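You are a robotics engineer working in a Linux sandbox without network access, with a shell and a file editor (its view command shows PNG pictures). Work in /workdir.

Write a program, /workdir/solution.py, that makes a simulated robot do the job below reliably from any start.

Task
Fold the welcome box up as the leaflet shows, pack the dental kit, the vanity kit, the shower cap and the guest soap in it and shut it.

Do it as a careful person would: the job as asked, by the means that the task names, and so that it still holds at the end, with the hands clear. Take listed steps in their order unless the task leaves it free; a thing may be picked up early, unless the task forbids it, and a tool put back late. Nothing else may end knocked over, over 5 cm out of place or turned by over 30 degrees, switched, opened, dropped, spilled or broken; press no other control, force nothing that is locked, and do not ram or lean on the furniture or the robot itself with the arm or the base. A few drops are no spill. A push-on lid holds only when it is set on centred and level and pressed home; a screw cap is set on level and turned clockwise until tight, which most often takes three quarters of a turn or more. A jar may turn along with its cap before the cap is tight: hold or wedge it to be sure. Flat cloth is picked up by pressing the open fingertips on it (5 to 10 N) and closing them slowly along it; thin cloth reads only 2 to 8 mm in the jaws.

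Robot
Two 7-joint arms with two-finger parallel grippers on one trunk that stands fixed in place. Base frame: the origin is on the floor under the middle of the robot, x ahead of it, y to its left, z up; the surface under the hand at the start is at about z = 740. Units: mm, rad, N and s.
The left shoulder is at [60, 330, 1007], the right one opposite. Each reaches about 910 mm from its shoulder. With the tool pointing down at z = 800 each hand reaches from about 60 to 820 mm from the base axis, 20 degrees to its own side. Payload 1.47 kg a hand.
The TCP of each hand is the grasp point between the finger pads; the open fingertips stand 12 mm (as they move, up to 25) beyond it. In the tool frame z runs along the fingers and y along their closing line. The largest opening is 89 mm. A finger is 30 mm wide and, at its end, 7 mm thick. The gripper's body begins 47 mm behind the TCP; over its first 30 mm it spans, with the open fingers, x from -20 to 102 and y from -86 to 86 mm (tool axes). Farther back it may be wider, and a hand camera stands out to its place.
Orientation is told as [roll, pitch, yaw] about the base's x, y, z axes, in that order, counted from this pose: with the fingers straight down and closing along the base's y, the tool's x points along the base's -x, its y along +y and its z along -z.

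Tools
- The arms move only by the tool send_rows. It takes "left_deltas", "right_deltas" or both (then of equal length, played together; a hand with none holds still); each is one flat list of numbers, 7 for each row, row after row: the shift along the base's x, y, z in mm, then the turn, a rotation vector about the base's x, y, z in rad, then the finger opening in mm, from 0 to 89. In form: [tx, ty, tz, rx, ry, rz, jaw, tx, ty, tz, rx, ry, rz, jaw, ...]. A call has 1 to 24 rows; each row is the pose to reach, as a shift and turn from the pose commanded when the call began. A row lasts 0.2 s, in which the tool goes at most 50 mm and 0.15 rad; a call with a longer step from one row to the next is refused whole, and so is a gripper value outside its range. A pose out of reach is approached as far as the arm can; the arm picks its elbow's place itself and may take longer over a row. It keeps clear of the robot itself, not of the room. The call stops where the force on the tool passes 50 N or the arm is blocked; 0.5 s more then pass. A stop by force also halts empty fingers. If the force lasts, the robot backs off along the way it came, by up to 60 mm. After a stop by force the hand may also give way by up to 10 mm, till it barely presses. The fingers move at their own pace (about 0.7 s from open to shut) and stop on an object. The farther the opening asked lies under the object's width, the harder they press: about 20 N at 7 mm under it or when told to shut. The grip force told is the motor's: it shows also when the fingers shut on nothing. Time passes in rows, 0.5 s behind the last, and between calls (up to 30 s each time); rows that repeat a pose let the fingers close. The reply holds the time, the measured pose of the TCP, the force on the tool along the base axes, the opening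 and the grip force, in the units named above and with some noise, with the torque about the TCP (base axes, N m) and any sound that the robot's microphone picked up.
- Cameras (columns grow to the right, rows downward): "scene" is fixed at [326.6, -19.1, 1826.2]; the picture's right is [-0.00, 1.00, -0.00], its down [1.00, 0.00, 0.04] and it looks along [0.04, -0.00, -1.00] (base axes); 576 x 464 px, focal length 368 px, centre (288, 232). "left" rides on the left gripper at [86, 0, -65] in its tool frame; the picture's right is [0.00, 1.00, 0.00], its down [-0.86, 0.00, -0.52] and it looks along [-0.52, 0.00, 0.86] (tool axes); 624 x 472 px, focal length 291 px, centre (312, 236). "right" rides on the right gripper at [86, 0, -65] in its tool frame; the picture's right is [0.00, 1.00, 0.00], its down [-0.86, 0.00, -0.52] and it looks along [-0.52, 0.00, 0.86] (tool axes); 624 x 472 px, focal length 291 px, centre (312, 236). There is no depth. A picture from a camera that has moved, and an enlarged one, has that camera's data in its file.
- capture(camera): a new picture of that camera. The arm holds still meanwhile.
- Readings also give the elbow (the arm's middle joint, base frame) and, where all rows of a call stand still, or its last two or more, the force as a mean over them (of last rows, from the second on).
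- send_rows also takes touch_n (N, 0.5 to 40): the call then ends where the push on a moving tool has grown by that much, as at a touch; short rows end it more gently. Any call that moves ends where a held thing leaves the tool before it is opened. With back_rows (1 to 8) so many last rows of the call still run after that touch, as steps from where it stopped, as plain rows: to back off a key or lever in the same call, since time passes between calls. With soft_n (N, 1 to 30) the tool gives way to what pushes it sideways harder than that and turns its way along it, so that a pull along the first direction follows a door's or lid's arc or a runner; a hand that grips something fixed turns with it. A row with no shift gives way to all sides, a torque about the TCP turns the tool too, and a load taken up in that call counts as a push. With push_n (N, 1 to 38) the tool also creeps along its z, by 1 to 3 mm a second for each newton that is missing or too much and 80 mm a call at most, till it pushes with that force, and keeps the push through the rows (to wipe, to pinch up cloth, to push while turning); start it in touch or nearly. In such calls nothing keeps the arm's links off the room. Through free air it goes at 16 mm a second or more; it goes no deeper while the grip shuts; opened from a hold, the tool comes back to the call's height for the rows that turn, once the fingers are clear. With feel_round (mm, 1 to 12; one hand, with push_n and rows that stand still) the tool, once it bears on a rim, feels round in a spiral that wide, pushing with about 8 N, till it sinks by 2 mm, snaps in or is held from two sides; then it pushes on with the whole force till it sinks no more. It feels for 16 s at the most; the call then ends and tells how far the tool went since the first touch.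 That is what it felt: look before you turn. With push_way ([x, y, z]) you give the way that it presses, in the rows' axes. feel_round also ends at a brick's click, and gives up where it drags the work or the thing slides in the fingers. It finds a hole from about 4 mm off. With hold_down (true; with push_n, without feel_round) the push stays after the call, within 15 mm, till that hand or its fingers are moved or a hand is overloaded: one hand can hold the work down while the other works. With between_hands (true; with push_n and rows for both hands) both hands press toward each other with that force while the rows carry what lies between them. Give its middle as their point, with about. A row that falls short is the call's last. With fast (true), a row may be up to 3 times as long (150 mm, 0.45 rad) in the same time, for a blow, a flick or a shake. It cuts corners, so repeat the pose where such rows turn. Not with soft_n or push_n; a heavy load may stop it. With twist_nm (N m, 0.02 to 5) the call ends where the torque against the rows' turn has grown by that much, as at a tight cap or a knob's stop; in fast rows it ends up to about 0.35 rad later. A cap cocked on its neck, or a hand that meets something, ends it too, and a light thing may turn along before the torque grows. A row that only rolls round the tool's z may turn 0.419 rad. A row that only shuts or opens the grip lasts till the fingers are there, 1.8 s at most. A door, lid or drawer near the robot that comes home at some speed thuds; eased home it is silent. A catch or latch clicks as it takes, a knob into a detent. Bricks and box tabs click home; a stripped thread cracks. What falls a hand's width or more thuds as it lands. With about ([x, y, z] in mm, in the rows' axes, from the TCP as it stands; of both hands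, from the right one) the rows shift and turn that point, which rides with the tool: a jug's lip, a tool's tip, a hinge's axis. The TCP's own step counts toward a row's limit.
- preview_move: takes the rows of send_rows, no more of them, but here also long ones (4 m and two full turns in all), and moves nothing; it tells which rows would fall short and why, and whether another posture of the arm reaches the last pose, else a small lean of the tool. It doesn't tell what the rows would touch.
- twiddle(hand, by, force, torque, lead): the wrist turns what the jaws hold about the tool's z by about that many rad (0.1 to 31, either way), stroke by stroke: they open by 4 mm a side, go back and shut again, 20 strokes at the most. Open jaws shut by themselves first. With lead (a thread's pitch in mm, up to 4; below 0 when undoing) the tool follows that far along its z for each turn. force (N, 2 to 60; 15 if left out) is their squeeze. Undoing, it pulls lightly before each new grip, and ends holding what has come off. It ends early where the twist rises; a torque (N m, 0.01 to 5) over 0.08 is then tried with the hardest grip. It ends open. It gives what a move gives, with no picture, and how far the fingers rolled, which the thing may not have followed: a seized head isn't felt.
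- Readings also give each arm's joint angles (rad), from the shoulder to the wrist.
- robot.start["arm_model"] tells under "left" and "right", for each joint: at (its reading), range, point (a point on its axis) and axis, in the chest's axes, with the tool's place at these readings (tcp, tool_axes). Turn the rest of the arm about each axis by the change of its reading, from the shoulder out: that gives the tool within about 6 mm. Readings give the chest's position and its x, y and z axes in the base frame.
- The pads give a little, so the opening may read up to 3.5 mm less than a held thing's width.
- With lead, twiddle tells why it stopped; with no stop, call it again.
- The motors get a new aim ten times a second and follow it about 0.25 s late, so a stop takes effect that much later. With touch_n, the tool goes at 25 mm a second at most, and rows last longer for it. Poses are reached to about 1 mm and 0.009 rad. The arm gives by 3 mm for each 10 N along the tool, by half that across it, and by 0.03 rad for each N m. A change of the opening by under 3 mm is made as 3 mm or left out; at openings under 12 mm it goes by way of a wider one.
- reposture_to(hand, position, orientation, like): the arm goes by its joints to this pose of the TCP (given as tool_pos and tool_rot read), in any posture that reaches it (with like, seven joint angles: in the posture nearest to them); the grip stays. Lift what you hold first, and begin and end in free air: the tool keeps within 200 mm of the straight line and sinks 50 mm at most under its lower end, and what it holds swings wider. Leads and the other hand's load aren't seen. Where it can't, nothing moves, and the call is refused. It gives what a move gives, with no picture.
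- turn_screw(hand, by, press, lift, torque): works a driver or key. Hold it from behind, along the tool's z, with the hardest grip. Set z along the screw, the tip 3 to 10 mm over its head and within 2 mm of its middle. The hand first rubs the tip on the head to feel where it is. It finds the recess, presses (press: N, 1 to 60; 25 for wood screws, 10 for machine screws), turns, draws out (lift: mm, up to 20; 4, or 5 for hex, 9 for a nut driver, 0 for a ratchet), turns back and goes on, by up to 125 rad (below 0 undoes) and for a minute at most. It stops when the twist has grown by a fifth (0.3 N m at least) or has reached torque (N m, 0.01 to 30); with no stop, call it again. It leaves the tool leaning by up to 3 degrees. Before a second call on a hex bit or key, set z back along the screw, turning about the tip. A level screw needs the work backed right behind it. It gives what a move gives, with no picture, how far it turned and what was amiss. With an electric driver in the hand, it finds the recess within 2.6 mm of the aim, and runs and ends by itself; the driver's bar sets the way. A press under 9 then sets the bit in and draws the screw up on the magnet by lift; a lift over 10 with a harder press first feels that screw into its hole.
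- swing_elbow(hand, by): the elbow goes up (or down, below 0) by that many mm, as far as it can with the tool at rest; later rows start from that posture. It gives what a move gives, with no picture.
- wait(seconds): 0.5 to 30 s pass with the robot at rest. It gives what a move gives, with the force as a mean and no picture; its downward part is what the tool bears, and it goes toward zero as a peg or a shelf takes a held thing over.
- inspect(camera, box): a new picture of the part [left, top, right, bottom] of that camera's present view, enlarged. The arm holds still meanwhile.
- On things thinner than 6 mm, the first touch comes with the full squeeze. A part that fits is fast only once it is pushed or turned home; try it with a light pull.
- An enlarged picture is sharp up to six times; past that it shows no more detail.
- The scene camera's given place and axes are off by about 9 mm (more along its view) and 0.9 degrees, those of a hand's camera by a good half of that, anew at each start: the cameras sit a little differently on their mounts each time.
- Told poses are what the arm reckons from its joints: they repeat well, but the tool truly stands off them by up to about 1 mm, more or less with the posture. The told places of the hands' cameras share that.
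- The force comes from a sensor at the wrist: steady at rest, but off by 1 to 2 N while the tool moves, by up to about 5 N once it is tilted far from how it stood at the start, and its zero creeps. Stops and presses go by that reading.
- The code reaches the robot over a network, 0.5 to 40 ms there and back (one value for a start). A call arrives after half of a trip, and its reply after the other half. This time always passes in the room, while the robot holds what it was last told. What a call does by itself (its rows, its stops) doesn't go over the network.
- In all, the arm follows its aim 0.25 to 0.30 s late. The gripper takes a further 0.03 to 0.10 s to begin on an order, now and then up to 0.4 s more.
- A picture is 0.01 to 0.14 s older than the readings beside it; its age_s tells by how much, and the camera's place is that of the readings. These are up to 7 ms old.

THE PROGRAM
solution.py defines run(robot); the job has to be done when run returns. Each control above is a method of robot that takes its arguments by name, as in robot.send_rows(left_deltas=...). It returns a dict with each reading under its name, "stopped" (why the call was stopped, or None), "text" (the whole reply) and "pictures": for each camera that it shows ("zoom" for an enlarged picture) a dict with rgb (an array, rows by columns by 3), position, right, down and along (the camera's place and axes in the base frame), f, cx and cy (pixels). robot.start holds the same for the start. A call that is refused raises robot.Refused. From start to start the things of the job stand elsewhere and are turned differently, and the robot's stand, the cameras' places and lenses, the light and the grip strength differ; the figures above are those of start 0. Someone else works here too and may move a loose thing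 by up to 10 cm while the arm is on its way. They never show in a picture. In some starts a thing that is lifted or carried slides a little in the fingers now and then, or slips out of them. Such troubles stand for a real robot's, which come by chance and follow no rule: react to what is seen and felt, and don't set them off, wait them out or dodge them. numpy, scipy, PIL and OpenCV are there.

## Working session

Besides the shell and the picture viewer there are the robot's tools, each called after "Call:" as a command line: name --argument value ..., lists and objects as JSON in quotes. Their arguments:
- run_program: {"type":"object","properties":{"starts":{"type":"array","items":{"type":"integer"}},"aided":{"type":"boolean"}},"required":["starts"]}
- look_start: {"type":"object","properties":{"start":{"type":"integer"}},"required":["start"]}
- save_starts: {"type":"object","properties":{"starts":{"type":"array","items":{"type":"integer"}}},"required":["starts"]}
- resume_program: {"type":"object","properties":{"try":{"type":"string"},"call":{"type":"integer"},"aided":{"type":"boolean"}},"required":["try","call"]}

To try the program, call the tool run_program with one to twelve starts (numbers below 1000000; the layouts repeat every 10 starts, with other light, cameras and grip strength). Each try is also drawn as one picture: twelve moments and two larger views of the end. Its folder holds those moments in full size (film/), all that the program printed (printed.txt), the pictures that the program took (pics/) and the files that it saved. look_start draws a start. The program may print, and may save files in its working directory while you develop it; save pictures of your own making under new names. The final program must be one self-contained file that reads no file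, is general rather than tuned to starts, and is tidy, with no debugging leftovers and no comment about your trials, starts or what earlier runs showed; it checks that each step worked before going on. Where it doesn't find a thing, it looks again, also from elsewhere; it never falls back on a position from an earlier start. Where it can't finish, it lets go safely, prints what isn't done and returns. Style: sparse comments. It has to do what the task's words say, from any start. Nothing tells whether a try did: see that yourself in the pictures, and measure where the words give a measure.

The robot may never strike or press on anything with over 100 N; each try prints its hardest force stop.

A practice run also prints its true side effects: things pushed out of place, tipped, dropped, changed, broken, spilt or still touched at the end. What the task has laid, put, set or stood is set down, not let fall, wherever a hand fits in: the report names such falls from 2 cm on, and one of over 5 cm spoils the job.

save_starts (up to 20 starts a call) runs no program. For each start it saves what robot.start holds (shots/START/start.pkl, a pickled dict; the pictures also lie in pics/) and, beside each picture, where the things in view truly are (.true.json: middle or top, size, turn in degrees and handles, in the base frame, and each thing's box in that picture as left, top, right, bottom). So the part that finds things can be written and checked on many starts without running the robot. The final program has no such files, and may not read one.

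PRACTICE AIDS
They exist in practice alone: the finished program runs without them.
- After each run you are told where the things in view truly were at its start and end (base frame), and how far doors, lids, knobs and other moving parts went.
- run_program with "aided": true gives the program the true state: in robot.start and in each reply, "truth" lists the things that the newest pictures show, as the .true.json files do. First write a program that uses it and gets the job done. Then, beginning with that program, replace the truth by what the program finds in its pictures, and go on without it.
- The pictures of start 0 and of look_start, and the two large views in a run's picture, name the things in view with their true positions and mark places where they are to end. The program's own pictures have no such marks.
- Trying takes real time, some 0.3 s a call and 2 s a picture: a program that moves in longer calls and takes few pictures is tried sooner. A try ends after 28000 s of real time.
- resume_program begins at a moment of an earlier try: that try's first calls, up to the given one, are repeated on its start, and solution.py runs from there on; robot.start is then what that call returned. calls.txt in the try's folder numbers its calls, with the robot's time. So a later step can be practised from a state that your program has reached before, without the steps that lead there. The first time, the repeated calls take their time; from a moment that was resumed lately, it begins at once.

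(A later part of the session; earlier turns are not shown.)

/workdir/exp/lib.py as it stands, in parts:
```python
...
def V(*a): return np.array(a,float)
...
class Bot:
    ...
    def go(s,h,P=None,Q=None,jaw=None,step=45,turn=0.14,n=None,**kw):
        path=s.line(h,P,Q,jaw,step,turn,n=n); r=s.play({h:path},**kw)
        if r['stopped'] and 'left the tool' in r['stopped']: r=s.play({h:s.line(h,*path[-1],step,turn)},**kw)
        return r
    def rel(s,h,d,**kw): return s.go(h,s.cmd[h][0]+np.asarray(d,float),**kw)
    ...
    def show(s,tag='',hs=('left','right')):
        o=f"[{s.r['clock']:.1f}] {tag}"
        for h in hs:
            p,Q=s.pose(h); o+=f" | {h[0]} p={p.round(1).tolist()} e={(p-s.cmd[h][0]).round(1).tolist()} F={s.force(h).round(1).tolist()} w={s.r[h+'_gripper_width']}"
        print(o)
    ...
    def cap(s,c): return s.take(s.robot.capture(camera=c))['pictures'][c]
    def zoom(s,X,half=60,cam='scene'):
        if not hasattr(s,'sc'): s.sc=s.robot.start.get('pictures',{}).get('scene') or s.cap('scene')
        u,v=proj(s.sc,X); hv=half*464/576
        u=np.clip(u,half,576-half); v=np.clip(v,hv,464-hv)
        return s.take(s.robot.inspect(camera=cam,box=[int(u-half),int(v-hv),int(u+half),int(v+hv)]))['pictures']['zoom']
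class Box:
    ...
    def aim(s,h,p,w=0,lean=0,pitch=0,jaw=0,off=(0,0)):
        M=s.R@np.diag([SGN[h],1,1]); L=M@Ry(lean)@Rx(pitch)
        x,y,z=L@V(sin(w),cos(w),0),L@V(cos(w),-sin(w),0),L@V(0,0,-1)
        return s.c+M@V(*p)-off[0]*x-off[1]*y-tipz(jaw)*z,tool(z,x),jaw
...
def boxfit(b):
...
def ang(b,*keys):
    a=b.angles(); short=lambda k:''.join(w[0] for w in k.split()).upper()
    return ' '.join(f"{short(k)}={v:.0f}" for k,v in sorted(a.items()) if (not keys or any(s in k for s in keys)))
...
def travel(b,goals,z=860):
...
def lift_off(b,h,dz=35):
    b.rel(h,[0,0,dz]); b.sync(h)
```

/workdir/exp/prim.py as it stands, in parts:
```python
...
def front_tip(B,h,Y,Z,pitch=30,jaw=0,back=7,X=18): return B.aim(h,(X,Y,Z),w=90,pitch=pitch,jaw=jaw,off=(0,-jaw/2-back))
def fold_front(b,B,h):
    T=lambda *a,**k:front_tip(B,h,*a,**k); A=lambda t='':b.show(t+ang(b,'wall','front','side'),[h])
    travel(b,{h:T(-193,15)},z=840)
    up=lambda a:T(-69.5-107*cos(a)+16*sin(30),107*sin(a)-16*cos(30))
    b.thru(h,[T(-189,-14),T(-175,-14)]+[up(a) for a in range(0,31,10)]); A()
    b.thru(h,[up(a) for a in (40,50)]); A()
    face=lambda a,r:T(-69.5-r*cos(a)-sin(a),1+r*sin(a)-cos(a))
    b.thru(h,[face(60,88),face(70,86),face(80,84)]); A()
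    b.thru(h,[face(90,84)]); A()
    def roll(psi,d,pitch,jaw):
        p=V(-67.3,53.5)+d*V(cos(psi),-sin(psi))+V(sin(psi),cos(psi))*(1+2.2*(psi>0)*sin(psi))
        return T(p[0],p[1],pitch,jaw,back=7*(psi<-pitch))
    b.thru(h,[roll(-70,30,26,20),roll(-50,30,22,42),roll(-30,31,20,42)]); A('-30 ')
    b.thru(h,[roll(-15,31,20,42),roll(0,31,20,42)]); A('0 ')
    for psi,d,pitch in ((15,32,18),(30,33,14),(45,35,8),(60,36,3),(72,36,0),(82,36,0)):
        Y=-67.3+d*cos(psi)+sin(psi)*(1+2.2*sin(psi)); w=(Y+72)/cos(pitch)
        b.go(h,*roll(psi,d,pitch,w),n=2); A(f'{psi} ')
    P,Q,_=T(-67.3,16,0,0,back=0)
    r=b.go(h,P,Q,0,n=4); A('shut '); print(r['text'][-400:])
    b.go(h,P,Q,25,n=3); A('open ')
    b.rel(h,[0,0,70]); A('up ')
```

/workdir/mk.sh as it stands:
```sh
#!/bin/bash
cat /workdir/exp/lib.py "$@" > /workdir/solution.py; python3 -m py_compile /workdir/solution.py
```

Call:
resume_program --try "023_start1" --call 60 --aided true

```text
start 1: the program ran to its end; ended at 152 s after 24 calls; force stops 0; side effects: amenity is still touched; amenity inner is still touched; amenity left back ear is still touched; picture: runs/024_start1/film.png
truly, at the start (base frame, mm): welcome box middle [532.0, -36.0, 741.0], turned -99.0 degrees; dental kit middle [653.0, -293.0, 749.0], turned -50.0 degrees; welcome box inside top [533.0, -37.0, 742.0], turned -99.0 degrees; vanity kit middle [532.0, -319.0, 749.0], turned 63.0 degrees; shower cap middle [671.0, 208.0, 749.0], turned -153.0 degrees; guest soap middle [515.0, 182.0, 749.0], turned 1.0 degrees; welcome box right front ear middle [418.0, -142.0, 741.0], turned to -0.0 degrees (shut 90.0, open 0.0); welcome box right side middle [514.0, -157.0, 741.0], turned to 0.0 degrees (shut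 90.0, open 0.0); welcome box right back ear middle [608.0, -171.0, 741.0], turned to 0.0 degrees (shut 90.0, open 0.0); welcome box left front ear middle [455.0, 99.0, 741.0], turned to -0.0 degrees (shut 90.0, open 0.0); welcome box front wall middle [438.0, -22.0, 741.0], turned to -0.0 degrees (shut 90.0, open 0.0); welcome box wall top middle [410.0, -18.0, 741.0], turned to -0.0 degrees (shut 90.0, open 0.0); welcome box inner wall middle [382.0, -13.0, 741.0], turned to -0.0 degrees (shut 90.0, open 0.0); welcome box left side middle [551.0, 84.0, 741.0], turned to 0.0 degrees (shut 90.0, open 0.0); welcome box back wall middle [627.0, -51.0, 741.0], turned to -0.0 degrees (shut 90.0, open 0.0); welcome box right lid wing middle [704.0, -177.0, 741.0], turned to 0.0 degrees (shut 90.0, open 0.0)
truly, at the end (base frame, mm): welcome box middle [502.0, -4.0, 741.0], turned -89.0 degrees; dental kit middle [653.0, -293.0, 749.0], turned -50.0 degrees; welcome box inside top [503.0, -4.0, 742.0], turned -89.0 degrees; vanity kit middle [532.0, -319.0, 749.0], turned 63.0 degrees; shower cap middle [692.0, 226.0, 749.0], turned -141.0 degrees; guest soap middle [517.0, 203.0, 749.0], turned 4.0 degrees; welcome box left back ear middle [570.0, 78.0, 776.0], turned to 86.1 degrees (shut 90.0, open 0.0); welcome box left side middle [500.0, 103.0, 765.0], turned to 65.7 degrees (shut 90.0, open 0.0); welcome box inner wall middle [478.0, -4.0, 802.0], turned to -44.1 degrees (shut 90.0, open 0.0); welcome box wall top middle [475.0, -4.0, 775.0], turned to -3.6 degrees (shut 90.0, open 0.0); welcome box back wall middle [597.0, -3.0, 741.0], turned to 0.0 degrees (shut 90.0, open 0.0); welcome box left front ear middle [462.0, 99.0, 766.0], turned to 172.0 degrees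 (shut 90.0, open 0.0); welcome box front wall middle [453.0, -4.0, 757.0], turned to 141.8 degrees (shut 90.0, open 0.0); welcome box right front ear middle [463.0, -110.0, 767.0], turned to 159.2 degrees (shut 90.0, open 0.0); welcome box right back ear middle [574.0, -96.0, 779.0], turned to 82.1 degrees (shut 90.0, open 0.0); welcome box right side middle [503.0, -118.0, 760.0], turned to 47.0 degrees (shut 90.0, open 0.0)
truly, parts that move: welcome box right front ear turns from 90 (shut) to 0 (open) degrees: -0 at the start, -0.7 to 164.5 on the way, 159.2 at the end; welcome box right side turns from 90 (shut) to 0 (open) degrees: 0 at the start, 0 to 82.8 on the way, 47 at the end; welcome box right back ear turns from 90 (shut) to 0 (open) degrees: 0 at the start, -0.7 to 144.8 on the way, 82.1 at the end; welcome box left front ear turns from 90 (shut) to 0 (open) degrees: -0 at the start, -0.8 to 172 on the way, 172 at the end; welcome box front wall turns from 90 (shut) to 0 (open) degrees: -0 at the start, -0 to 143.6 on the way, 141.8 at the end; welcome box wall top turns from 90 (shut) to 0 (open) degrees: -0 at the start, -11.4 to 9.9 on the way, -3.6 at the end; welcome box inner wall turns from 90 (shut) to 0 (open) degrees: -0 at the start, -69.1 to 9.2 on the way, -44.1 at the end; welcome box left side turns from 90 (shut) to 0 (open) degrees: 0 at the start, 0 to 81.9 on the way, 65.7 at the end
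[136.4] BW=0 FW=22 IW=9 LFE=89 LS=78 RFE=89 RS=79 WT=10 | r p=[323.9, -22.2, 797.6] e=[0.1, -1.2, 0.4] F=[-0.8, -0.4, -0.9] w=0.0
[137.4] BW=0 FW=43 IW=8 LFE=89 LS=78 RFE=89 RS=79 WT=9 | r p=[349.0, -21.9, 826.2] e=[1.3, -0.9, 0.5] F=[-0.2, -0.4, -1.1] w=0.0
[138.6] BW=0 FW=73 IW=7 LFE=89 LS=78 RFE=89 RS=79 WT=8 | r p=[393.3, -21.6, 841.1] e=[0.4, -0.6, -0.0] F=[-0.5, -0.9, -0.3] w=0.0
[139.3] BW=0 FW=83 IW=6 LFE=89 LS=78 RFE=89 RS=79 WT=7 | r p=[408.5, -21.9, 842.4] e=[1.0, -0.9, -0.2] F=[-0.6, -0.3, -1.2] w=0.0
[140.5] -30 BW=0 FW=105 IW=6 LFE=131 LS=71 RFE=131 RS=70 WT=7 | r p=[421.5, -21.7, 823.5] e=[0.7, -0.7, 0.9] F=[-0.8, -0.6, 1.5] w=42.0
[141.5] 0 BW=0 FW=120 IW=-6 LFE=157 LS=68 RFE=152 RS=65 WT=-4 | r p=[432.1, -20.6, 811.0] e=[0.1, 0.4, 1.3] F=[-3.0, 0.5, 3.4] w=42.5
[142.5] 15 BW=0 FW=120 IW=-6 LFE=156 LS=68 RFE=147 RS=63 WT=-4 | r p=[435.6, -20.7, 805.0] e=[0.9, 0.3, 1.1] F=[-2.4, 0.5, 3.1] w=38.4
[143.5] 30 BW=0 FW=122 IW=-8 LFE=159 LS=68 RFE=149 RS=63 WT=-5 | r p=[434.8, -21.0, 799.5] e=[-0.7, 0.0, 1.3] F=[-4.8, -0.7, 4.2] w=35.5
[144.4] 45 BW=0 FW=130 IW=-15 LFE=169 LS=68 RFE=162 RS=64 WT=-11 | r p=[436.9, -21.1, 798.2] e=[0.5, -0.1, 5.4] F=[-5.3, -3.3, 12.3] w=31.7
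[145.4] 60 BW=0 FW=131 IW=-17 LFE=170 LS=68 RFE=158 RS=60 WT=-11 | r p=[439.8, -20.3, 799.2] e=[4.3, 0.7, 11.1] F=[-5.8, -5.2, 22.3] w=25.2
[146.4] 72 BW=0 FW=133 IW=-21 LFE=172 LS=68 RFE=159 RS=58 WT=-11 | r p=[441.3, -19.8, 799.9] e=[7.7, 1.2, 14.6] F=[-2.7, -5.3, 26.4] w=18.5
[147.4] 82 BW=0 FW=136 IW=-32 LFE=172 LS=66 RFE=160 RS=55 WT=-9 | r p=[440.5, -19.4, 797.9] e=[9.9, 1.6, 14.6] F=[3.3, -3.2, 23.0] w=13.7
[149.0] shut BW=0 FW=144 IW=-69 LFE=172 LS=66 RFE=164 RS=52 WT=1 | r p=[434.4, -20.1, 790.3] e=[5.5, 0.9, 9.9] F=[-3.3, -4.0, 19.0] w=0.0
_contact_force: [-3.3, -4.0, 19.0]
right_torque: [0.18, -0.72, -0.19]
right_gripper_width: 0.0
right_gripper_force: 20.3
right_joint angles: [1.429, 0.435, -0.74, 2.182, 0.461, 0.654, 1.951]
right_elbow: [117.1, -177.7, 1256.1]
right joints allow a turn about the tool's z of: [1.571, -5.934]
chest position: [-0.6, -0.2, 1007.0]
chest axes: [[1.0, 0.0, 0.0007], [0.0, 1.0, 0.0], [-0.0007, 0.0, 1.0]]
[151.1] open BW=0 FW=143 IW=-45 LFE=172 LS=66 RFE=160 RS=47 WT=-4 | r p=[434.4, -19.6, 790.8] e=[5.5, 1.4, 10.4] F=[-1.9, 1.3, 2.5] w=24.7
[152.1] up BW=0 FW=142 IW=-44 LFE=172 LS=66 RFE=159 RS=47 WT=-4 | r p=[429.4, -22.0, 850.4] e=[0.5, -1.0, 0.0] F=[0.1, -0.5, -0.3] w=24.7
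BW=0 FW=142 IW=-44 LFE=172 LS=66 L=-0 RBE=82 RFE=159 RS=47 WT=-4
```

```bash
cd /workdir
cat >> exp/prim.py <<'EOF'
def grip_side(b,B,h,Y=25,lean=-1.5,n=12):
    travel(b,{h:B.aim(h,(101,Y,62),jaw=44)},z=850)
    b.go(h,*B.aim(h,(101,Y,12),jaw=44))
    P,Q,_=B.aim(h,(96,Y,8),lean=lean,jaw=0)
    b.go(h,P,Q,30); b.go(h,P,Q,0,n=3); b.show('pinched '+ang(b,'side'),[h])
    b.rel(h,[0,0,0],push_n=n,push_way=[0,0,-1],hold_down=True,n=3); b.show('pressed '+ang(b,'side'),[h])
EOF
cat > exp/e6.py <<'EOF'
def run(robot):
    b=Bot(robot); b.cap('scene'); edge=360
    B=boxfit(b)
    lift_off(b,'left',70)
    grip_side(b,B,'left'); B=boxfit(b); print(B)
    fold_front(b,B,'right')
    print(ang(b)); b.cap('right'); b.zoom(B.P(0,0,0),60)
EOF
sed -i "s/; print(r\['text'\]\[-400:\])//" exp/prim.py
./mk.sh exp/prim.py exp/e6.py
```

```text
(no output)
```

Call:
resume_program --try "023_start1" --call 60 --aided true

```text
start 1: the program ran to its end; ended at 157 s after 26 calls; force stops 0; side effects: amenity left side is still touched; picture: runs/025_start1/film.png
truly, at the start (base frame, mm): welcome box middle [532.0, -36.0, 741.0], turned -99.0 degrees; dental kit middle [653.0, -293.0, 749.0], turned -50.0 degrees; welcome box inside top [533.0, -37.0, 742.0], turned -99.0 degrees; vanity kit middle [532.0, -319.0, 749.0], turned 63.0 degrees; shower cap middle [671.0, 208.0, 749.0], turned -153.0 degrees; guest soap middle [515.0, 182.0, 749.0], turned 1.0 degrees; welcome box right front ear middle [418.0, -142.0, 741.0], turned to -0.0 degrees (shut 90.0, open 0.0); welcome box right side middle [514.0, -157.0, 741.0], turned to 0.0 degrees (shut 90.0, open 0.0); welcome box right back ear middle [608.0, -171.0, 741.0], turned to 0.0 degrees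 (shut 90.0, open 0.0); welcome box left front ear middle [455.0, 99.0, 741.0], turned to -0.0 degrees (shut 90.0, open 0.0); welcome box front wall middle [438.0, -22.0, 741.0], turned to -0.0 degrees (shut 90.0, open 0.0); welcome box wall top middle [410.0, -18.0, 741.0], turned to -0.0 degrees (shut 90.0, open 0.0); welcome box inner wall middle [382.0, -13.0, 741.0], turned to -0.0 degrees (shut 90.0, open 0.0); welcome box left side middle [551.0, 84.0, 741.0], turned to 0.0 degrees (shut 90.0, open 0.0); welcome box back wall middle [627.0, -51.0, 741.0], turned to -0.0 degrees (shut 90.0, open 0.0); welcome box right lid wing middle [704.0, -177.0, 741.0], turned to 0.0 degrees (shut 90.0, open 0.0)
truly, at the end (base frame, mm): welcome box middle [496.0, -5.0, 741.0], turned -91.0 degrees; dental kit middle [653.0, -293.0, 749.0], turned -50.0 degrees; welcome box inside top [498.0, -5.0, 742.0], turned -91.0 degrees; vanity kit middle [532.0, -319.0, 749.0], turned 63.0 degrees; shower cap middle [692.0, 226.0, 749.0], turned -141.0 degrees; welcome box left side middle [497.0, 91.0, 767.0], turned to 91.2 degrees (shut 90.0, open 0.0); welcome box left back ear middle [565.0, 63.0, 766.0], turned to 88.4 degrees (shut 90.0, open 0.0); welcome box inner wall middle [417.0, -4.0, 801.0], turned to 36.4 degrees (shut 90.0, open 0.0); welcome box wall top middle [395.0, -4.0, 784.0], turned to 57.7 degrees (shut 90.0, open 0.0); welcome box front wall middle [410.0, -4.0, 761.0], turned to 51.0 degrees (shut 90.0, open 0.0); welcome box right front ear middle [428.0, -74.0, 770.0], turned to 88.7 degrees (shut 90.0, open 0.0); welcome box left front ear middle [430.0, 62.0, 766.0], turned to 89.3 degrees (shut 90.0, open 0.0); welcome box back wall middle [592.0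, -5.0, 741.0], turned to 0.0 degrees (shut 90.0, open 0.0); welcome box right side middle [496.0, -103.0, 767.0], turned to 83.8 degrees (shut 90.0, open 0.0); welcome box left lid wing middle [689.0, 106.0, 741.0], turned to 0.1 degrees (shut 90.0, open 0.0); welcome box right back ear middle [567.0, -77.0, 770.0], turned to 82.0 degrees (shut 90.0, open 0.0)
truly, parts that move: welcome box right front ear turns from 90 (shut) to 0 (open) degrees: -0 at the start, -0 to 103.4 on the way, 88.7 at the end; welcome box right side turns from 90 (shut) to 0 (open) degrees: 0 at the start, 0 to 91.4 on the way, 83.8 at the end; welcome box right back ear turns from 90 (shut) to 0 (open) degrees: 0 at the start, 0 to 82.2 on the way, 82 at the end; welcome box left front ear turns from 90 (shut) to 0 (open) degrees: -0 at the start, -0 to 94.1 on the way, 89.3 at the end; welcome box front wall turns from 90 (shut) to 0 (open) degrees: -0 at the start, -0 to 90.6 on the way, 51 at the end; welcome box wall top turns from 90 (shut) to 0 (open) degrees: -0 at the start, -0 to 103.5 on the way, 57.7 at the end; welcome box inner wall turns from 90 (shut) to 0 (open) degrees: -0 at the start, -0 to 68.6 on the way, 36.4 at the end; welcome box left side turns from 90 (shut) to 0 (open) degrees: 0 at the start, 0 to 91.4 on the way, 91.2 at the end
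[136.1] pinched LS=91 RS=79 | l p=[520.6, 92.4, 772.4] e=[0.6, 0.3, 0.1] F=[-0.1, 0.1, 0.0] w=1.9
[137.3] pressed LS=91 RS=79 | l p=[522.0, 91.6, 772.3] e=[0.0, 0.0, 0.0] F=[-3.7, 2.2, 13.6] w=1.9
Box(495.4,-3.8,-90.3)
[141.0] BW=0 FW=22 IW=9 LFE=89 LS=91 RFE=89 WT=10 | r p=[323.4, -21.6, 797.6] e=[0.5, -0.8, 0.4] F=[-1.0, -0.5, -0.7] w=0.0
[142.0] BW=0 FW=43 IW=8 LFE=89 LS=91 RFE=89 RS=79 WT=9 | r p=[347.1, -21.6, 825.8] e=[0.3, -0.7, 0.1] F=[-0.7, -0.5, -0.6] w=0.0
[143.2] BW=0 FW=73 IW=7 LFE=89 LS=91 RFE=89 RS=79 WT=8 | r p=[392.2, -21.4, 841.5] e=[0.2, -0.2, 0.4] F=[-0.8, -0.6, -0.4] w=0.0
[144.0] BW=0 FW=83 IW=6 LFE=90 LS=91 RFE=89 RS=79 WT=7 | r p=[407.3, -22.4, 842.8] e=[0.7, -1.1, 0.2] F=[-0.6, -0.8, -0.4] w=0.0
[145.2] -30 BW=0 FW=91 IW=13 LFE=92 LS=91 RFE=98 RS=80 WT=42 | r p=[420.7, -21.5, 823.5] e=[0.8, -0.1, 0.9] F=[-2.0, 0.0, 2.0] w=42.0
[146.1] 0 BW=0 FW=91 IW=12 LFE=94 LS=91 RFE=103 RS=87 WT=73 | r p=[432.4, -22.0, 810.7] e=[1.3, -0.6, 1.0] F=[-0.9, -0.1, 3.1] w=42.7
[147.1] 15 BW=0 FW=90 IW=11 LFE=92 LS=91 RFE=99 RS=91 WT=92 | r p=[434.8, -22.2, 805.3] e=[1.0, -0.8, 1.4] F=[-0.8, -0.1, 2.8] w=37.9
[148.1] 30 BW=0 FW=90 IW=14 LFE=92 LS=91 RFE=94 RS=91 WT=102 | r p=[435.6, -22.0, 799.6] e=[1.0, -0.6, 1.4] F=[0.4, -0.4, 2.2] w=35.5
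[149.1] 45 BW=0 FW=91 IW=30 LFE=92 LS=91 RFE=92 RS=91 WT=104 | r p=[437.0, -22.1, 794.1] e=[1.5, -0.7, 1.3] F=[0.6, -0.9, 3.4] w=31.9
[150.1] 60 BW=0 FW=90 IW=45 LFE=92 LS=91 RFE=92 RS=91 WT=103 | r p=[435.9, -22.0, 789.2] e=[1.3, -0.6, 1.1] F=[1.3, -0.5, 3.1] w=25.2
[151.0] 72 BW=0 FW=90 IW=58 LFE=91 LS=91 RFE=92 RS=91 WT=103 | r p=[434.2, -22.1, 786.7] e=[1.5, -0.7, 1.4] F=[2.0, -0.3, 2.7] w=18.7
[152.0] 82 BW=0 FW=90 IW=62 LFE=90 LS=91 RFE=90 RS=91 WT=100 | r p=[433.7, -21.8, 786.4] e=[4.0, -0.4, 3.1] F=[4.3, -0.1, 4.8] w=16.1
[153.6] shut BW=0 FW=89 IW=69 LFE=90 LS=91 RFE=90 RS=91 WT=96 | r p=[432.9, -21.9, 786.4] e=[4.9, -0.5, 6.0] F=[3.2, -1.5, 10.1] w=14.9
[155.8] open BW=0 FW=89 IW=64 LFE=90 LS=91 RFE=90 RS=91 WT=92 | r p=[432.4, -22.1, 786.8] e=[4.4, -0.7, 6.4] F=[0.8, -0.9, 1.0] w=25.2
[156.9] up BW=0 FW=51 IW=36 LFE=89 LS=91 RFE=89 RS=84 WT=58 | r p=[428.2, -23.0, 850.7] e=[0.2, -1.6, 0.3] F=[0.2, -0.3, 0.1] w=24.7
BW=0 FW=51 IW=36 LBE=88 LFE=89 LLW=0 LS=91 RBE=82 RFE=89 RS=84 WT=58
```

```bash
cd /workdir
cat runs/025_start1/calls.txt | tail -14; cat > exp/e7.py <<'EOF'
def run(robot):
    b=Bot(robot); b.cap('scene'); B=boxfit(b); h='right'; print(B)
    T=lambda *a,**k:front_tip(B,h,*a,**k); A=lambda t='':b.show(t+ang(b,'wall','front','side')+f" G={b.r[h+'_gripper_force']}",[h])
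    def both(Z,w,dY=0): return T(-71.5+w+dY,Z,0,w,back=0)
    A()
    b.go(h,*both(17,25),n=2); A('a ')
    b.go(h,*both(11,21),n=2); A('b ')
    P,Q,_=both(10,12)
    b.go(h,P,Q,8,n=4); A('8 ')
    b.go(h,P,Q,2,n=4); A('2 ')
    P,Q,_=both(10,8)
    b.go(h,P+V(0,0,2),Q,2,n=4); A('up2 ')
    b.go(h,P+V(0,0,4),Q,2,n=4); A('up4 ')
    b.go(h,P,Q,25,n=3); A('open ')
    b.rel(h,[0,0,70]); A('up ')
    b.cap('right')
EOF
./mk.sh exp/prim.py exp/e7.py
```

```text
73 145.2 s send_rows
74 146.1 s send_rows
75 147.1 s send_rows
76 148.1 s send_rows
77 149.1 s send_rows
78 150.1 s send_rows
79 151.0 s send_rows
80 152.0 s send_rows
81 153.6 s send_rows
82 155.8 s send_rows
83 156.9 s send_rows
84 157.0 s capture
85 157.0 s capture
86 157.1 s inspect
```

Call:
resume_program --try "025_start1" --call 78 --aided true

```text
start 1: the program ran to its end; ended at 160 s after 10 calls; force stops 0; side effects: amenity left side is still touched; picture: runs/026_start1/film.png
truly, at the start (base frame, mm): welcome box middle [532.0, -36.0, 741.0], turned -99.0 degrees; dental kit middle [653.0, -293.0, 749.0], turned -50.0 degrees; welcome box inside top [533.0, -37.0, 742.0], turned -99.0 degrees; vanity kit middle [532.0, -319.0, 749.0], turned 63.0 degrees; shower cap middle [671.0, 208.0, 749.0], turned -153.0 degrees; guest soap middle [515.0, 182.0, 749.0], turned 1.0 degrees; welcome box right front ear middle [418.0, -142.0, 741.0], turned to -0.0 degrees (shut 90.0, open 0.0); welcome box right side middle [514.0, -157.0, 741.0], turned to 0.0 degrees (shut 90.0, open 0.0); welcome box right back ear middle [608.0, -171.0, 741.0], turned to 0.0 degrees (shut 90.0, open 0.0); welcome box left front ear middle [455.0, 99.0, 741.0], turned to -0.0 degrees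 (shut 90.0, open 0.0); welcome box front wall middle [438.0, -22.0, 741.0], turned to -0.0 degrees (shut 90.0, open 0.0); welcome box wall top middle [410.0, -18.0, 741.0], turned to -0.0 degrees (shut 90.0, open 0.0); welcome box inner wall middle [382.0, -13.0, 741.0], turned to -0.0 degrees (shut 90.0, open 0.0); welcome box left side middle [551.0, 84.0, 741.0], turned to 0.0 degrees (shut 90.0, open 0.0); welcome box back wall middle [627.0, -51.0, 741.0], turned to -0.0 degrees (shut 90.0, open 0.0); welcome box right lid wing middle [704.0, -177.0, 741.0], turned to 0.0 degrees (shut 90.0, open 0.0)
truly, at the end (base frame, mm): welcome box middle [497.0, -5.0, 741.0], turned -90.0 degrees; dental kit middle [653.0, -293.0, 749.0], turned -50.0 degrees; welcome box inside top [499.0, -5.0, 742.0], turned -90.0 degrees; vanity kit middle [532.0, -319.0, 749.0], turned 63.0 degrees; shower cap middle [692.0, 226.0, 749.0], turned -141.0 degrees; welcome box left side middle [498.0, 91.0, 767.0], turned to 91.2 degrees (shut 90.0, open 0.0); welcome box left back ear middle [566.0, 63.0, 766.0], turned to 88.4 degrees (shut 90.0, open 0.0); welcome box wall top middle [430.0, -4.0, 793.0], turned to 81.5 degrees (shut 90.0, open 0.0); welcome box inner wall middle [433.0, -4.0, 768.0], turned to 97.7 degrees (shut 90.0, open 0.0); welcome box front wall middle [428.0, -4.0, 767.0], turned to 89.5 degrees (shut 90.0, open 0.0); welcome box right front ear middle [430.0, -72.0, 767.0], turned to 89.6 degrees (shut 90.0, open 0.0); welcome box left front ear middle [430.0, 62.0, 766.0], turned to 89.6 degrees (shut 90.0, open 0.0); welcome box back wall middle [593.0, -5.0, 741.0], turned to 0.0 degrees (shut 90.0, open 0.0); welcome box right side middle [497.0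, -101.0, 767.0], turned to 88.9 degrees (shut 90.0, open 0.0); welcome box right back ear middle [568.0, -74.0, 767.0], turned to 82.0 degrees (shut 90.0, open 0.0); welcome box left lid wing middle [689.0, 107.0, 741.0], turned to 0.4 degrees (shut 90.0, open 0.0)
truly, parts that move: welcome box right front ear turns from 90 (shut) to 0 (open) degrees: -0 at the start, -0 to 103.4 on the way, 89.6 at the end; welcome box right side turns from 90 (shut) to 0 (open) degrees: 0 at the start, 0 to 91.4 on the way, 88.9 at the end; welcome box right back ear turns from 90 (shut) to 0 (open) degrees: 0 at the start, 0 to 82.2 on the way, 82 at the end; welcome box left front ear turns from 90 (shut) to 0 (open) degrees: -0 at the start, -0 to 94.1 on the way, 89.6 at the end; welcome box front wall turns from 90 (shut) to 0 (open) degrees: -0 at the start, -0 to 90.6 on the way, 89.5 at the end; welcome box wall top turns from 90 (shut) to 0 (open) degrees: -0 at the start, -0 to 103.5 on the way, 81.5 at the end; welcome box inner wall turns from 90 (shut) to 0 (open) degrees: -0 at the start, -0 to 104.2 on the way, 97.7 at the end; welcome box left side turns from 90 (shut) to 0 (open) degrees: 0 at the start, 0 to 91.5 on the way, 91.2 at the end
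Box(498.2,-4.0,-90.0)
[150.1] BW=0 FW=90 IW=45 LFE=92 LS=91 RFE=92 RS=91 WT=103 G=1.0 | r p=[436.1, -22.0, 789.3] e=[0.0, 0.0, 0.0] F=[1.3, -0.5, 3.1] w=25.2
[151.1] a BW=0 FW=90 IW=51 LFE=91 LS=91 RFE=92 RS=91 WT=103 G=0.7 | r p=[438.2, -22.3, 780.9] e=[-1.0, -0.3, -1.1] F=[1.3, -0.3, 1.4] w=25.2
[152.1] b BW=0 FW=90 IW=58 LFE=91 LS=91 RFE=91 RS=91 WT=103 G=1.5 | r p=[436.9, -22.3, 775.8] e=[-0.3, -0.3, -0.3] F=[2.0, 0.1, 2.3] w=21.6
[153.5] 8 BW=0 FW=89 IW=90 LFE=90 LS=91 RFE=90 RS=89 WT=81 G=13.2 | r p=[433.3, -22.5, 775.7] e=[0.6, -0.5, 0.7] F=[1.5, -0.9, 4.8] w=13.2
[154.8] 2 BW=0 FW=90 IW=104 LFE=90 LS=91 RFE=90 RS=89 WT=76 G=10.0 | r p=[430.8, -22.3, 775.2] e=[-1.9, -0.3, 0.2] F=[-1.7, -1.1, 6.0] w=6.5
[156.2] up2 BW=0 FW=90 IW=104 LFE=90 LS=91 RFE=90 RS=89 WT=77 G=10.1 | r p=[430.4, -22.1, 775.2] e=[-0.3, -0.1, -1.7] F=[2.9, 0.2, 0.1] w=6.5
[157.6] up4 BW=0 FW=90 IW=103 LFE=90 LS=92 RFE=90 RS=89 WT=77 G=9.8 | r p=[430.0, -22.0, 776.0] e=[-0.7, 0.0, -2.9] F=[2.6, 1.2, -2.1] w=6.5
[158.8] open BW=0 FW=90 IW=98 LFE=90 LS=91 RFE=90 RS=89 WT=81 G=0.0 | r p=[429.4, -22.6, 773.5] e=[-1.3, -0.6, -1.4] F=[-0.2, -0.3, 0.2] w=24.7
[159.8] up BW=0 FW=90 IW=98 LFE=90 LS=91 RFE=90 RS=89 WT=82 G=0.0 | r p=[429.7, -22.3, 843.4] e=[-1.0, -0.3, -1.5] F=[-0.2, 0.0, 0.1] w=24.7
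```

```bash
cd /workdir; ls; ls runs | tail -5; cat exp/lib.py
```

```text
__pycache__
exp
kin.py
mk.sh
mont.py
pics
runs
shots
solution.py
start0
tmp
vis.py
022_start1
023_start1
024_start1
025_start1
026_start1
import numpy as np, cv2, pickle
from scipy.spatial.transform import Rotation as Rot
np.set_printoptions(suppress=True,precision=2,linewidth=200)
R0=np.diag([-1.,1.,-1.]); TZ=740.
SGN={'right':1,'left':-1}; OTHER={'right':'left','left':'right'}
def rv(v): return Rot.from_rotvec(np.asarray(v,float)).as_matrix()
def logR(R): return Rot.from_matrix(R).as_rotvec()
def Rx(d): return rv([np.radians(d),0,0])
def Ry(d): return rv([0,np.radians(d),0])
def Rz(d): return rv([0,0,np.radians(d)])
def unit(v): v=np.asarray(v,float); return v/np.linalg.norm(v)
def V(*a): return np.array(a,float)
def sin(d): return np.sin(np.radians(d))
def cos(d): return np.cos(np.radians(d))
def proj(p,X):
    D=np.asarray(X,float)-p['position']; z=D@p['along']
    return np.stack([p['cx']+p['f']*(D@p['right'])/z,p['cy']+p['f']*(D@p['down'])/z],-1)
def tool(z,x):
    z=unit(z); x=np.asarray(x,float); x=unit(x-z*(x@z)); return np.stack([x,np.cross(z,x),z],1)
def tipz(w):
    q=np.linspace(0,0.87,60); op=2*(35+35.465*np.cos(q)-42.039*np.sin(q)-26.003)
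    z=59.098+35.465*np.sin(q)+42.039*np.cos(q)+61-150
    return float(np.interp(w,op[::-1],z[::-1]))
def split(h,Q):
    a=np.cross([0,0,-1.],Q[:,2]); n=np.linalg.norm(a)
    t=a/max(n,1e-9)*np.arctan2(n,-Q[2,2]); x=rv(-t)@Q[:,0]
    w=np.degrees(np.arctan2(-SGN[h]*x[1],x[0]))
    return t,(w+220)%360-220
def join(h,t,w): return rv(t)@tool((0,0,-1),(cos(w),-SGN[h]*sin(w),0))
class Bot:
    def __init__(s,robot):
        s.robot=robot; s.r=robot.start; s.cmd={}; s.jaw={}; s.seen={}
        for h in ('left','right'):
            s.cmd[h]=s.pose(h); s.jaw[h]=float(np.clip(s.r[h+'_gripper_width'],0,89))
            if s.jaw[h]>88: s.jaw[h]=89.
    def pose(s,h):
        return np.array(s.r[h+'_tool_pos'],float), Rot.from_euler('xyz',s.r[h+'_tool_rot']).as_matrix()@R0
    def force(s,h): return np.array(s.r[h+'_contact_force'],float)
    def sync(s,h): s.cmd[h]=s.pose(h)
    def take(s,r):
        s.r={**s.r,**r}
        for k in r:
            if 'reach' in k or 'sound' in k or 'hear' in k: print('NOTE',k,r[k])
        return r
    def play(s,paths,**kw):
        n=max(len(p) for p in paths.values())
        for i in range(0,n,24):
            a={}
            for h,p in paths.items():
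                p=list(p)+[p[-1]]*(n-len(p)); p0,Q0=s.cmd[h]; rows=[]
                for P,Q,j in p[i:i+24]: rows+=[*(P-p0),*logR(Q@Q0.T),float(j)]
                a[h+'_deltas']=[float(x) for x in rows]; s.cmd[h]=(np.array(P),Q); s.jaw[h]=j
            r=s.take(s.robot.send_rows(**a,**kw))
            if r['stopped'] and 'as much as was asked' not in r['stopped']: print('STOP',r['stopped'][:200])
            if r['stopped'] or 'push_n' in kw or 'soft_n' in kw:
                for h in paths: s.sync(h)
            if r['stopped']: break
        return r
    def line(s,h,P=None,Q=None,jaw=None,step=45,turn=0.14,frm=None,n=None):
        p0,Q0=frm or s.cmd[h]
        P=p0 if P is None else np.asarray(P,float); Q=Q0 if Q is None else Q; jaw=s.jaw[h] if jaw is None else jaw
        (t0,w0),(t1,w1)=split(h,Q0),split(h,Q)
        a=np.hypot(np.linalg.norm(t1-t0),np.radians(w1-w0))*1.03
        n=max(n or 1,int(np.ceil(max(np.linalg.norm(P-p0)/step,a/turn))))
        while True:
            out=[(p0+(P-p0)*t,join(h,t0+(t1-t0)*t,w0+(w1-w0)*t),jaw) for t in np.arange(1,n+1)/n]
            Qs=[Q0]+[o[1] for o in out]
            if max(np.linalg.norm(logR(x@y.T)) for x,y in zip(Qs,Qs[1:]))<0.148: return out
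            n+=1
    def way(s,h,poses,**kw):
        path=[]
        for p in poses: path+=s.line(h,*p,frm=path[-1][:2] if path else None,**kw)
        return path
    def thru(s,h,poses,step=45,**kw): return s.play({h:s.way(h,poses,step=step)},**kw)
    def go(s,h,P=None,Q=None,jaw=None,step=45,turn=0.14,n=None,**kw):
        path=s.line(h,P,Q,jaw,step,turn,n=n); r=s.play({h:path},**kw)
        if r['stopped'] and 'left the tool' in r['stopped']: r=s.play({h:s.line(h,*path[-1],step,turn)},**kw)
        return r
    def rel(s,h,d,**kw): return s.go(h,s.cmd[h][0]+np.asarray(d,float),**kw)
    def wait(s,t): return s.take(s.robot.wait(seconds=t))
    def show(s,tag='',hs=('left','right')):
        o=f"[{s.r['clock']:.1f}] {tag}"
        for h in hs:
            p,Q=s.pose(h); o+=f" | {h[0]} p={p.round(1).tolist()} e={(p-s.cmd[h][0]).round(1).tolist()} F={s.force(h).round(1).tolist()} w={s.r[h+'_gripper_width']}"
        print(o)
    def truth(s,name=None):
        t={x['name'].replace('welcome box ',''):x for x in s.r.get('truth',[])}
        return t if name is None else t.get(name)
    def angles(s): return {k:v['now'] for k,v in s.truth().items() if 'now' in v}
    def cap(s,c): return s.take(s.robot.capture(camera=c))['pictures'][c]
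    def zoom(s,X,half=60,cam='scene'):
        if not hasattr(s,'sc'): s.sc=s.robot.start.get('pictures',{}).get('scene') or s.cap('scene')
        u,v=proj(s.sc,X); hv=half*464/576
        u=np.clip(u,half,576-half); v=np.clip(v,hv,464-hv)
        return s.take(s.robot.inspect(camera=cam,box=[int(u-half),int(v-hv),int(u+half),int(v+hv)]))['pictures']['zoom']
class Box:
    def __init__(s,c,yaw): s.c=V(c[0],c[1],740); s.R=Rz(yaw); s.yaw=yaw
    def P(s,*p): return s.c+s.R@V(*p)
    def D(s,*d): return s.R@V(*d)
    def inv(s,p): return s.R.T@(np.asarray(p)-s.c)
    def __repr__(s): return f'Box({s.c[0]:.1f},{s.c[1]:.1f},{s.yaw:.1f})'
    def aim(s,h,p,w=0,lean=0,pitch=0,jaw=0,off=(0,0)):
        M=s.R@np.diag([SGN[h],1,1]); L=M@Ry(lean)@Rx(pitch)
        x,y,z=L@V(sin(w),cos(w),0),L@V(cos(w),-sin(w),0),L@V(0,0,-1)
        return s.c+M@V(*p)-off[0]*x-off[1]*y-tipz(jaw)*z,tool(z,x),jaw
def boxtruth(b):
    t=b.truth()['welcome box']; return Box(t['centre'],t['yaw'])
def boxfit(b):
    t=b.truth(); m={'welcome box':(0,0),'left side':(-96,0),'right side':(96,0),'front wall':(0,-69.5),'back wall':(0,69.5)}
    A=[];W=[]
    for k,v in m.items():
        if k in t: A.append(v); W.append(t[k].get('pivot',t[k]['centre'])[:2])
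    if len(A)<3: return boxtruth(b)
    A=np.array(A,float);W=np.array(W); a=A-A.mean(0); w=W-W.mean(0)
    yaw=np.degrees(np.arctan2((a[:,0]*w[:,1]-a[:,1]*w[:,0]).sum(),(a*w).sum()))
    return Box(W.mean(0)-Rz(yaw)[:2,:2]@A.mean(0),yaw)
def ang(b,*keys):
    a=b.angles(); short=lambda k:''.join(w[0] for w in k.split()).upper()
    return ' '.join(f"{short(k)}={v:.0f}" for k,v in sorted(a.items()) if (not keys or any(s in k for s in keys)))
def hover(pose,dz): return (pose[0]+V(0,0,dz),pose[1],pose[2])
def travel(b,goals,z=860):
    paths={}
    for h,(P,Q,j) in goals.items():
        p0,Q0=b.cmd[h]; zz=max(z,P[2]); ps=[]
        if p0[2]<zz-1: ps.append((V(p0[0],p0[1],zz),Q0,b.jaw[h]))
        ps.append((V(P[0],P[1],zz),Q,j))
        if zz>P[2]+1: ps.append((P,Q,j))
        paths[h]=b.way(h,ps)
    return b.play(paths)
def press(b,h,n):
    b.rel(h,[0,0,-15],touch_n=3)
    z=b.pose(h)[0][2]
    b.rel(h,[0,0,0],push_n=n,push_way=[0,0,-1],hold_down=True,n=3)
    return z
def lift_off(b,h,dz=35):
    b.rel(h,[0,0,dz]); b.sync(h)
```

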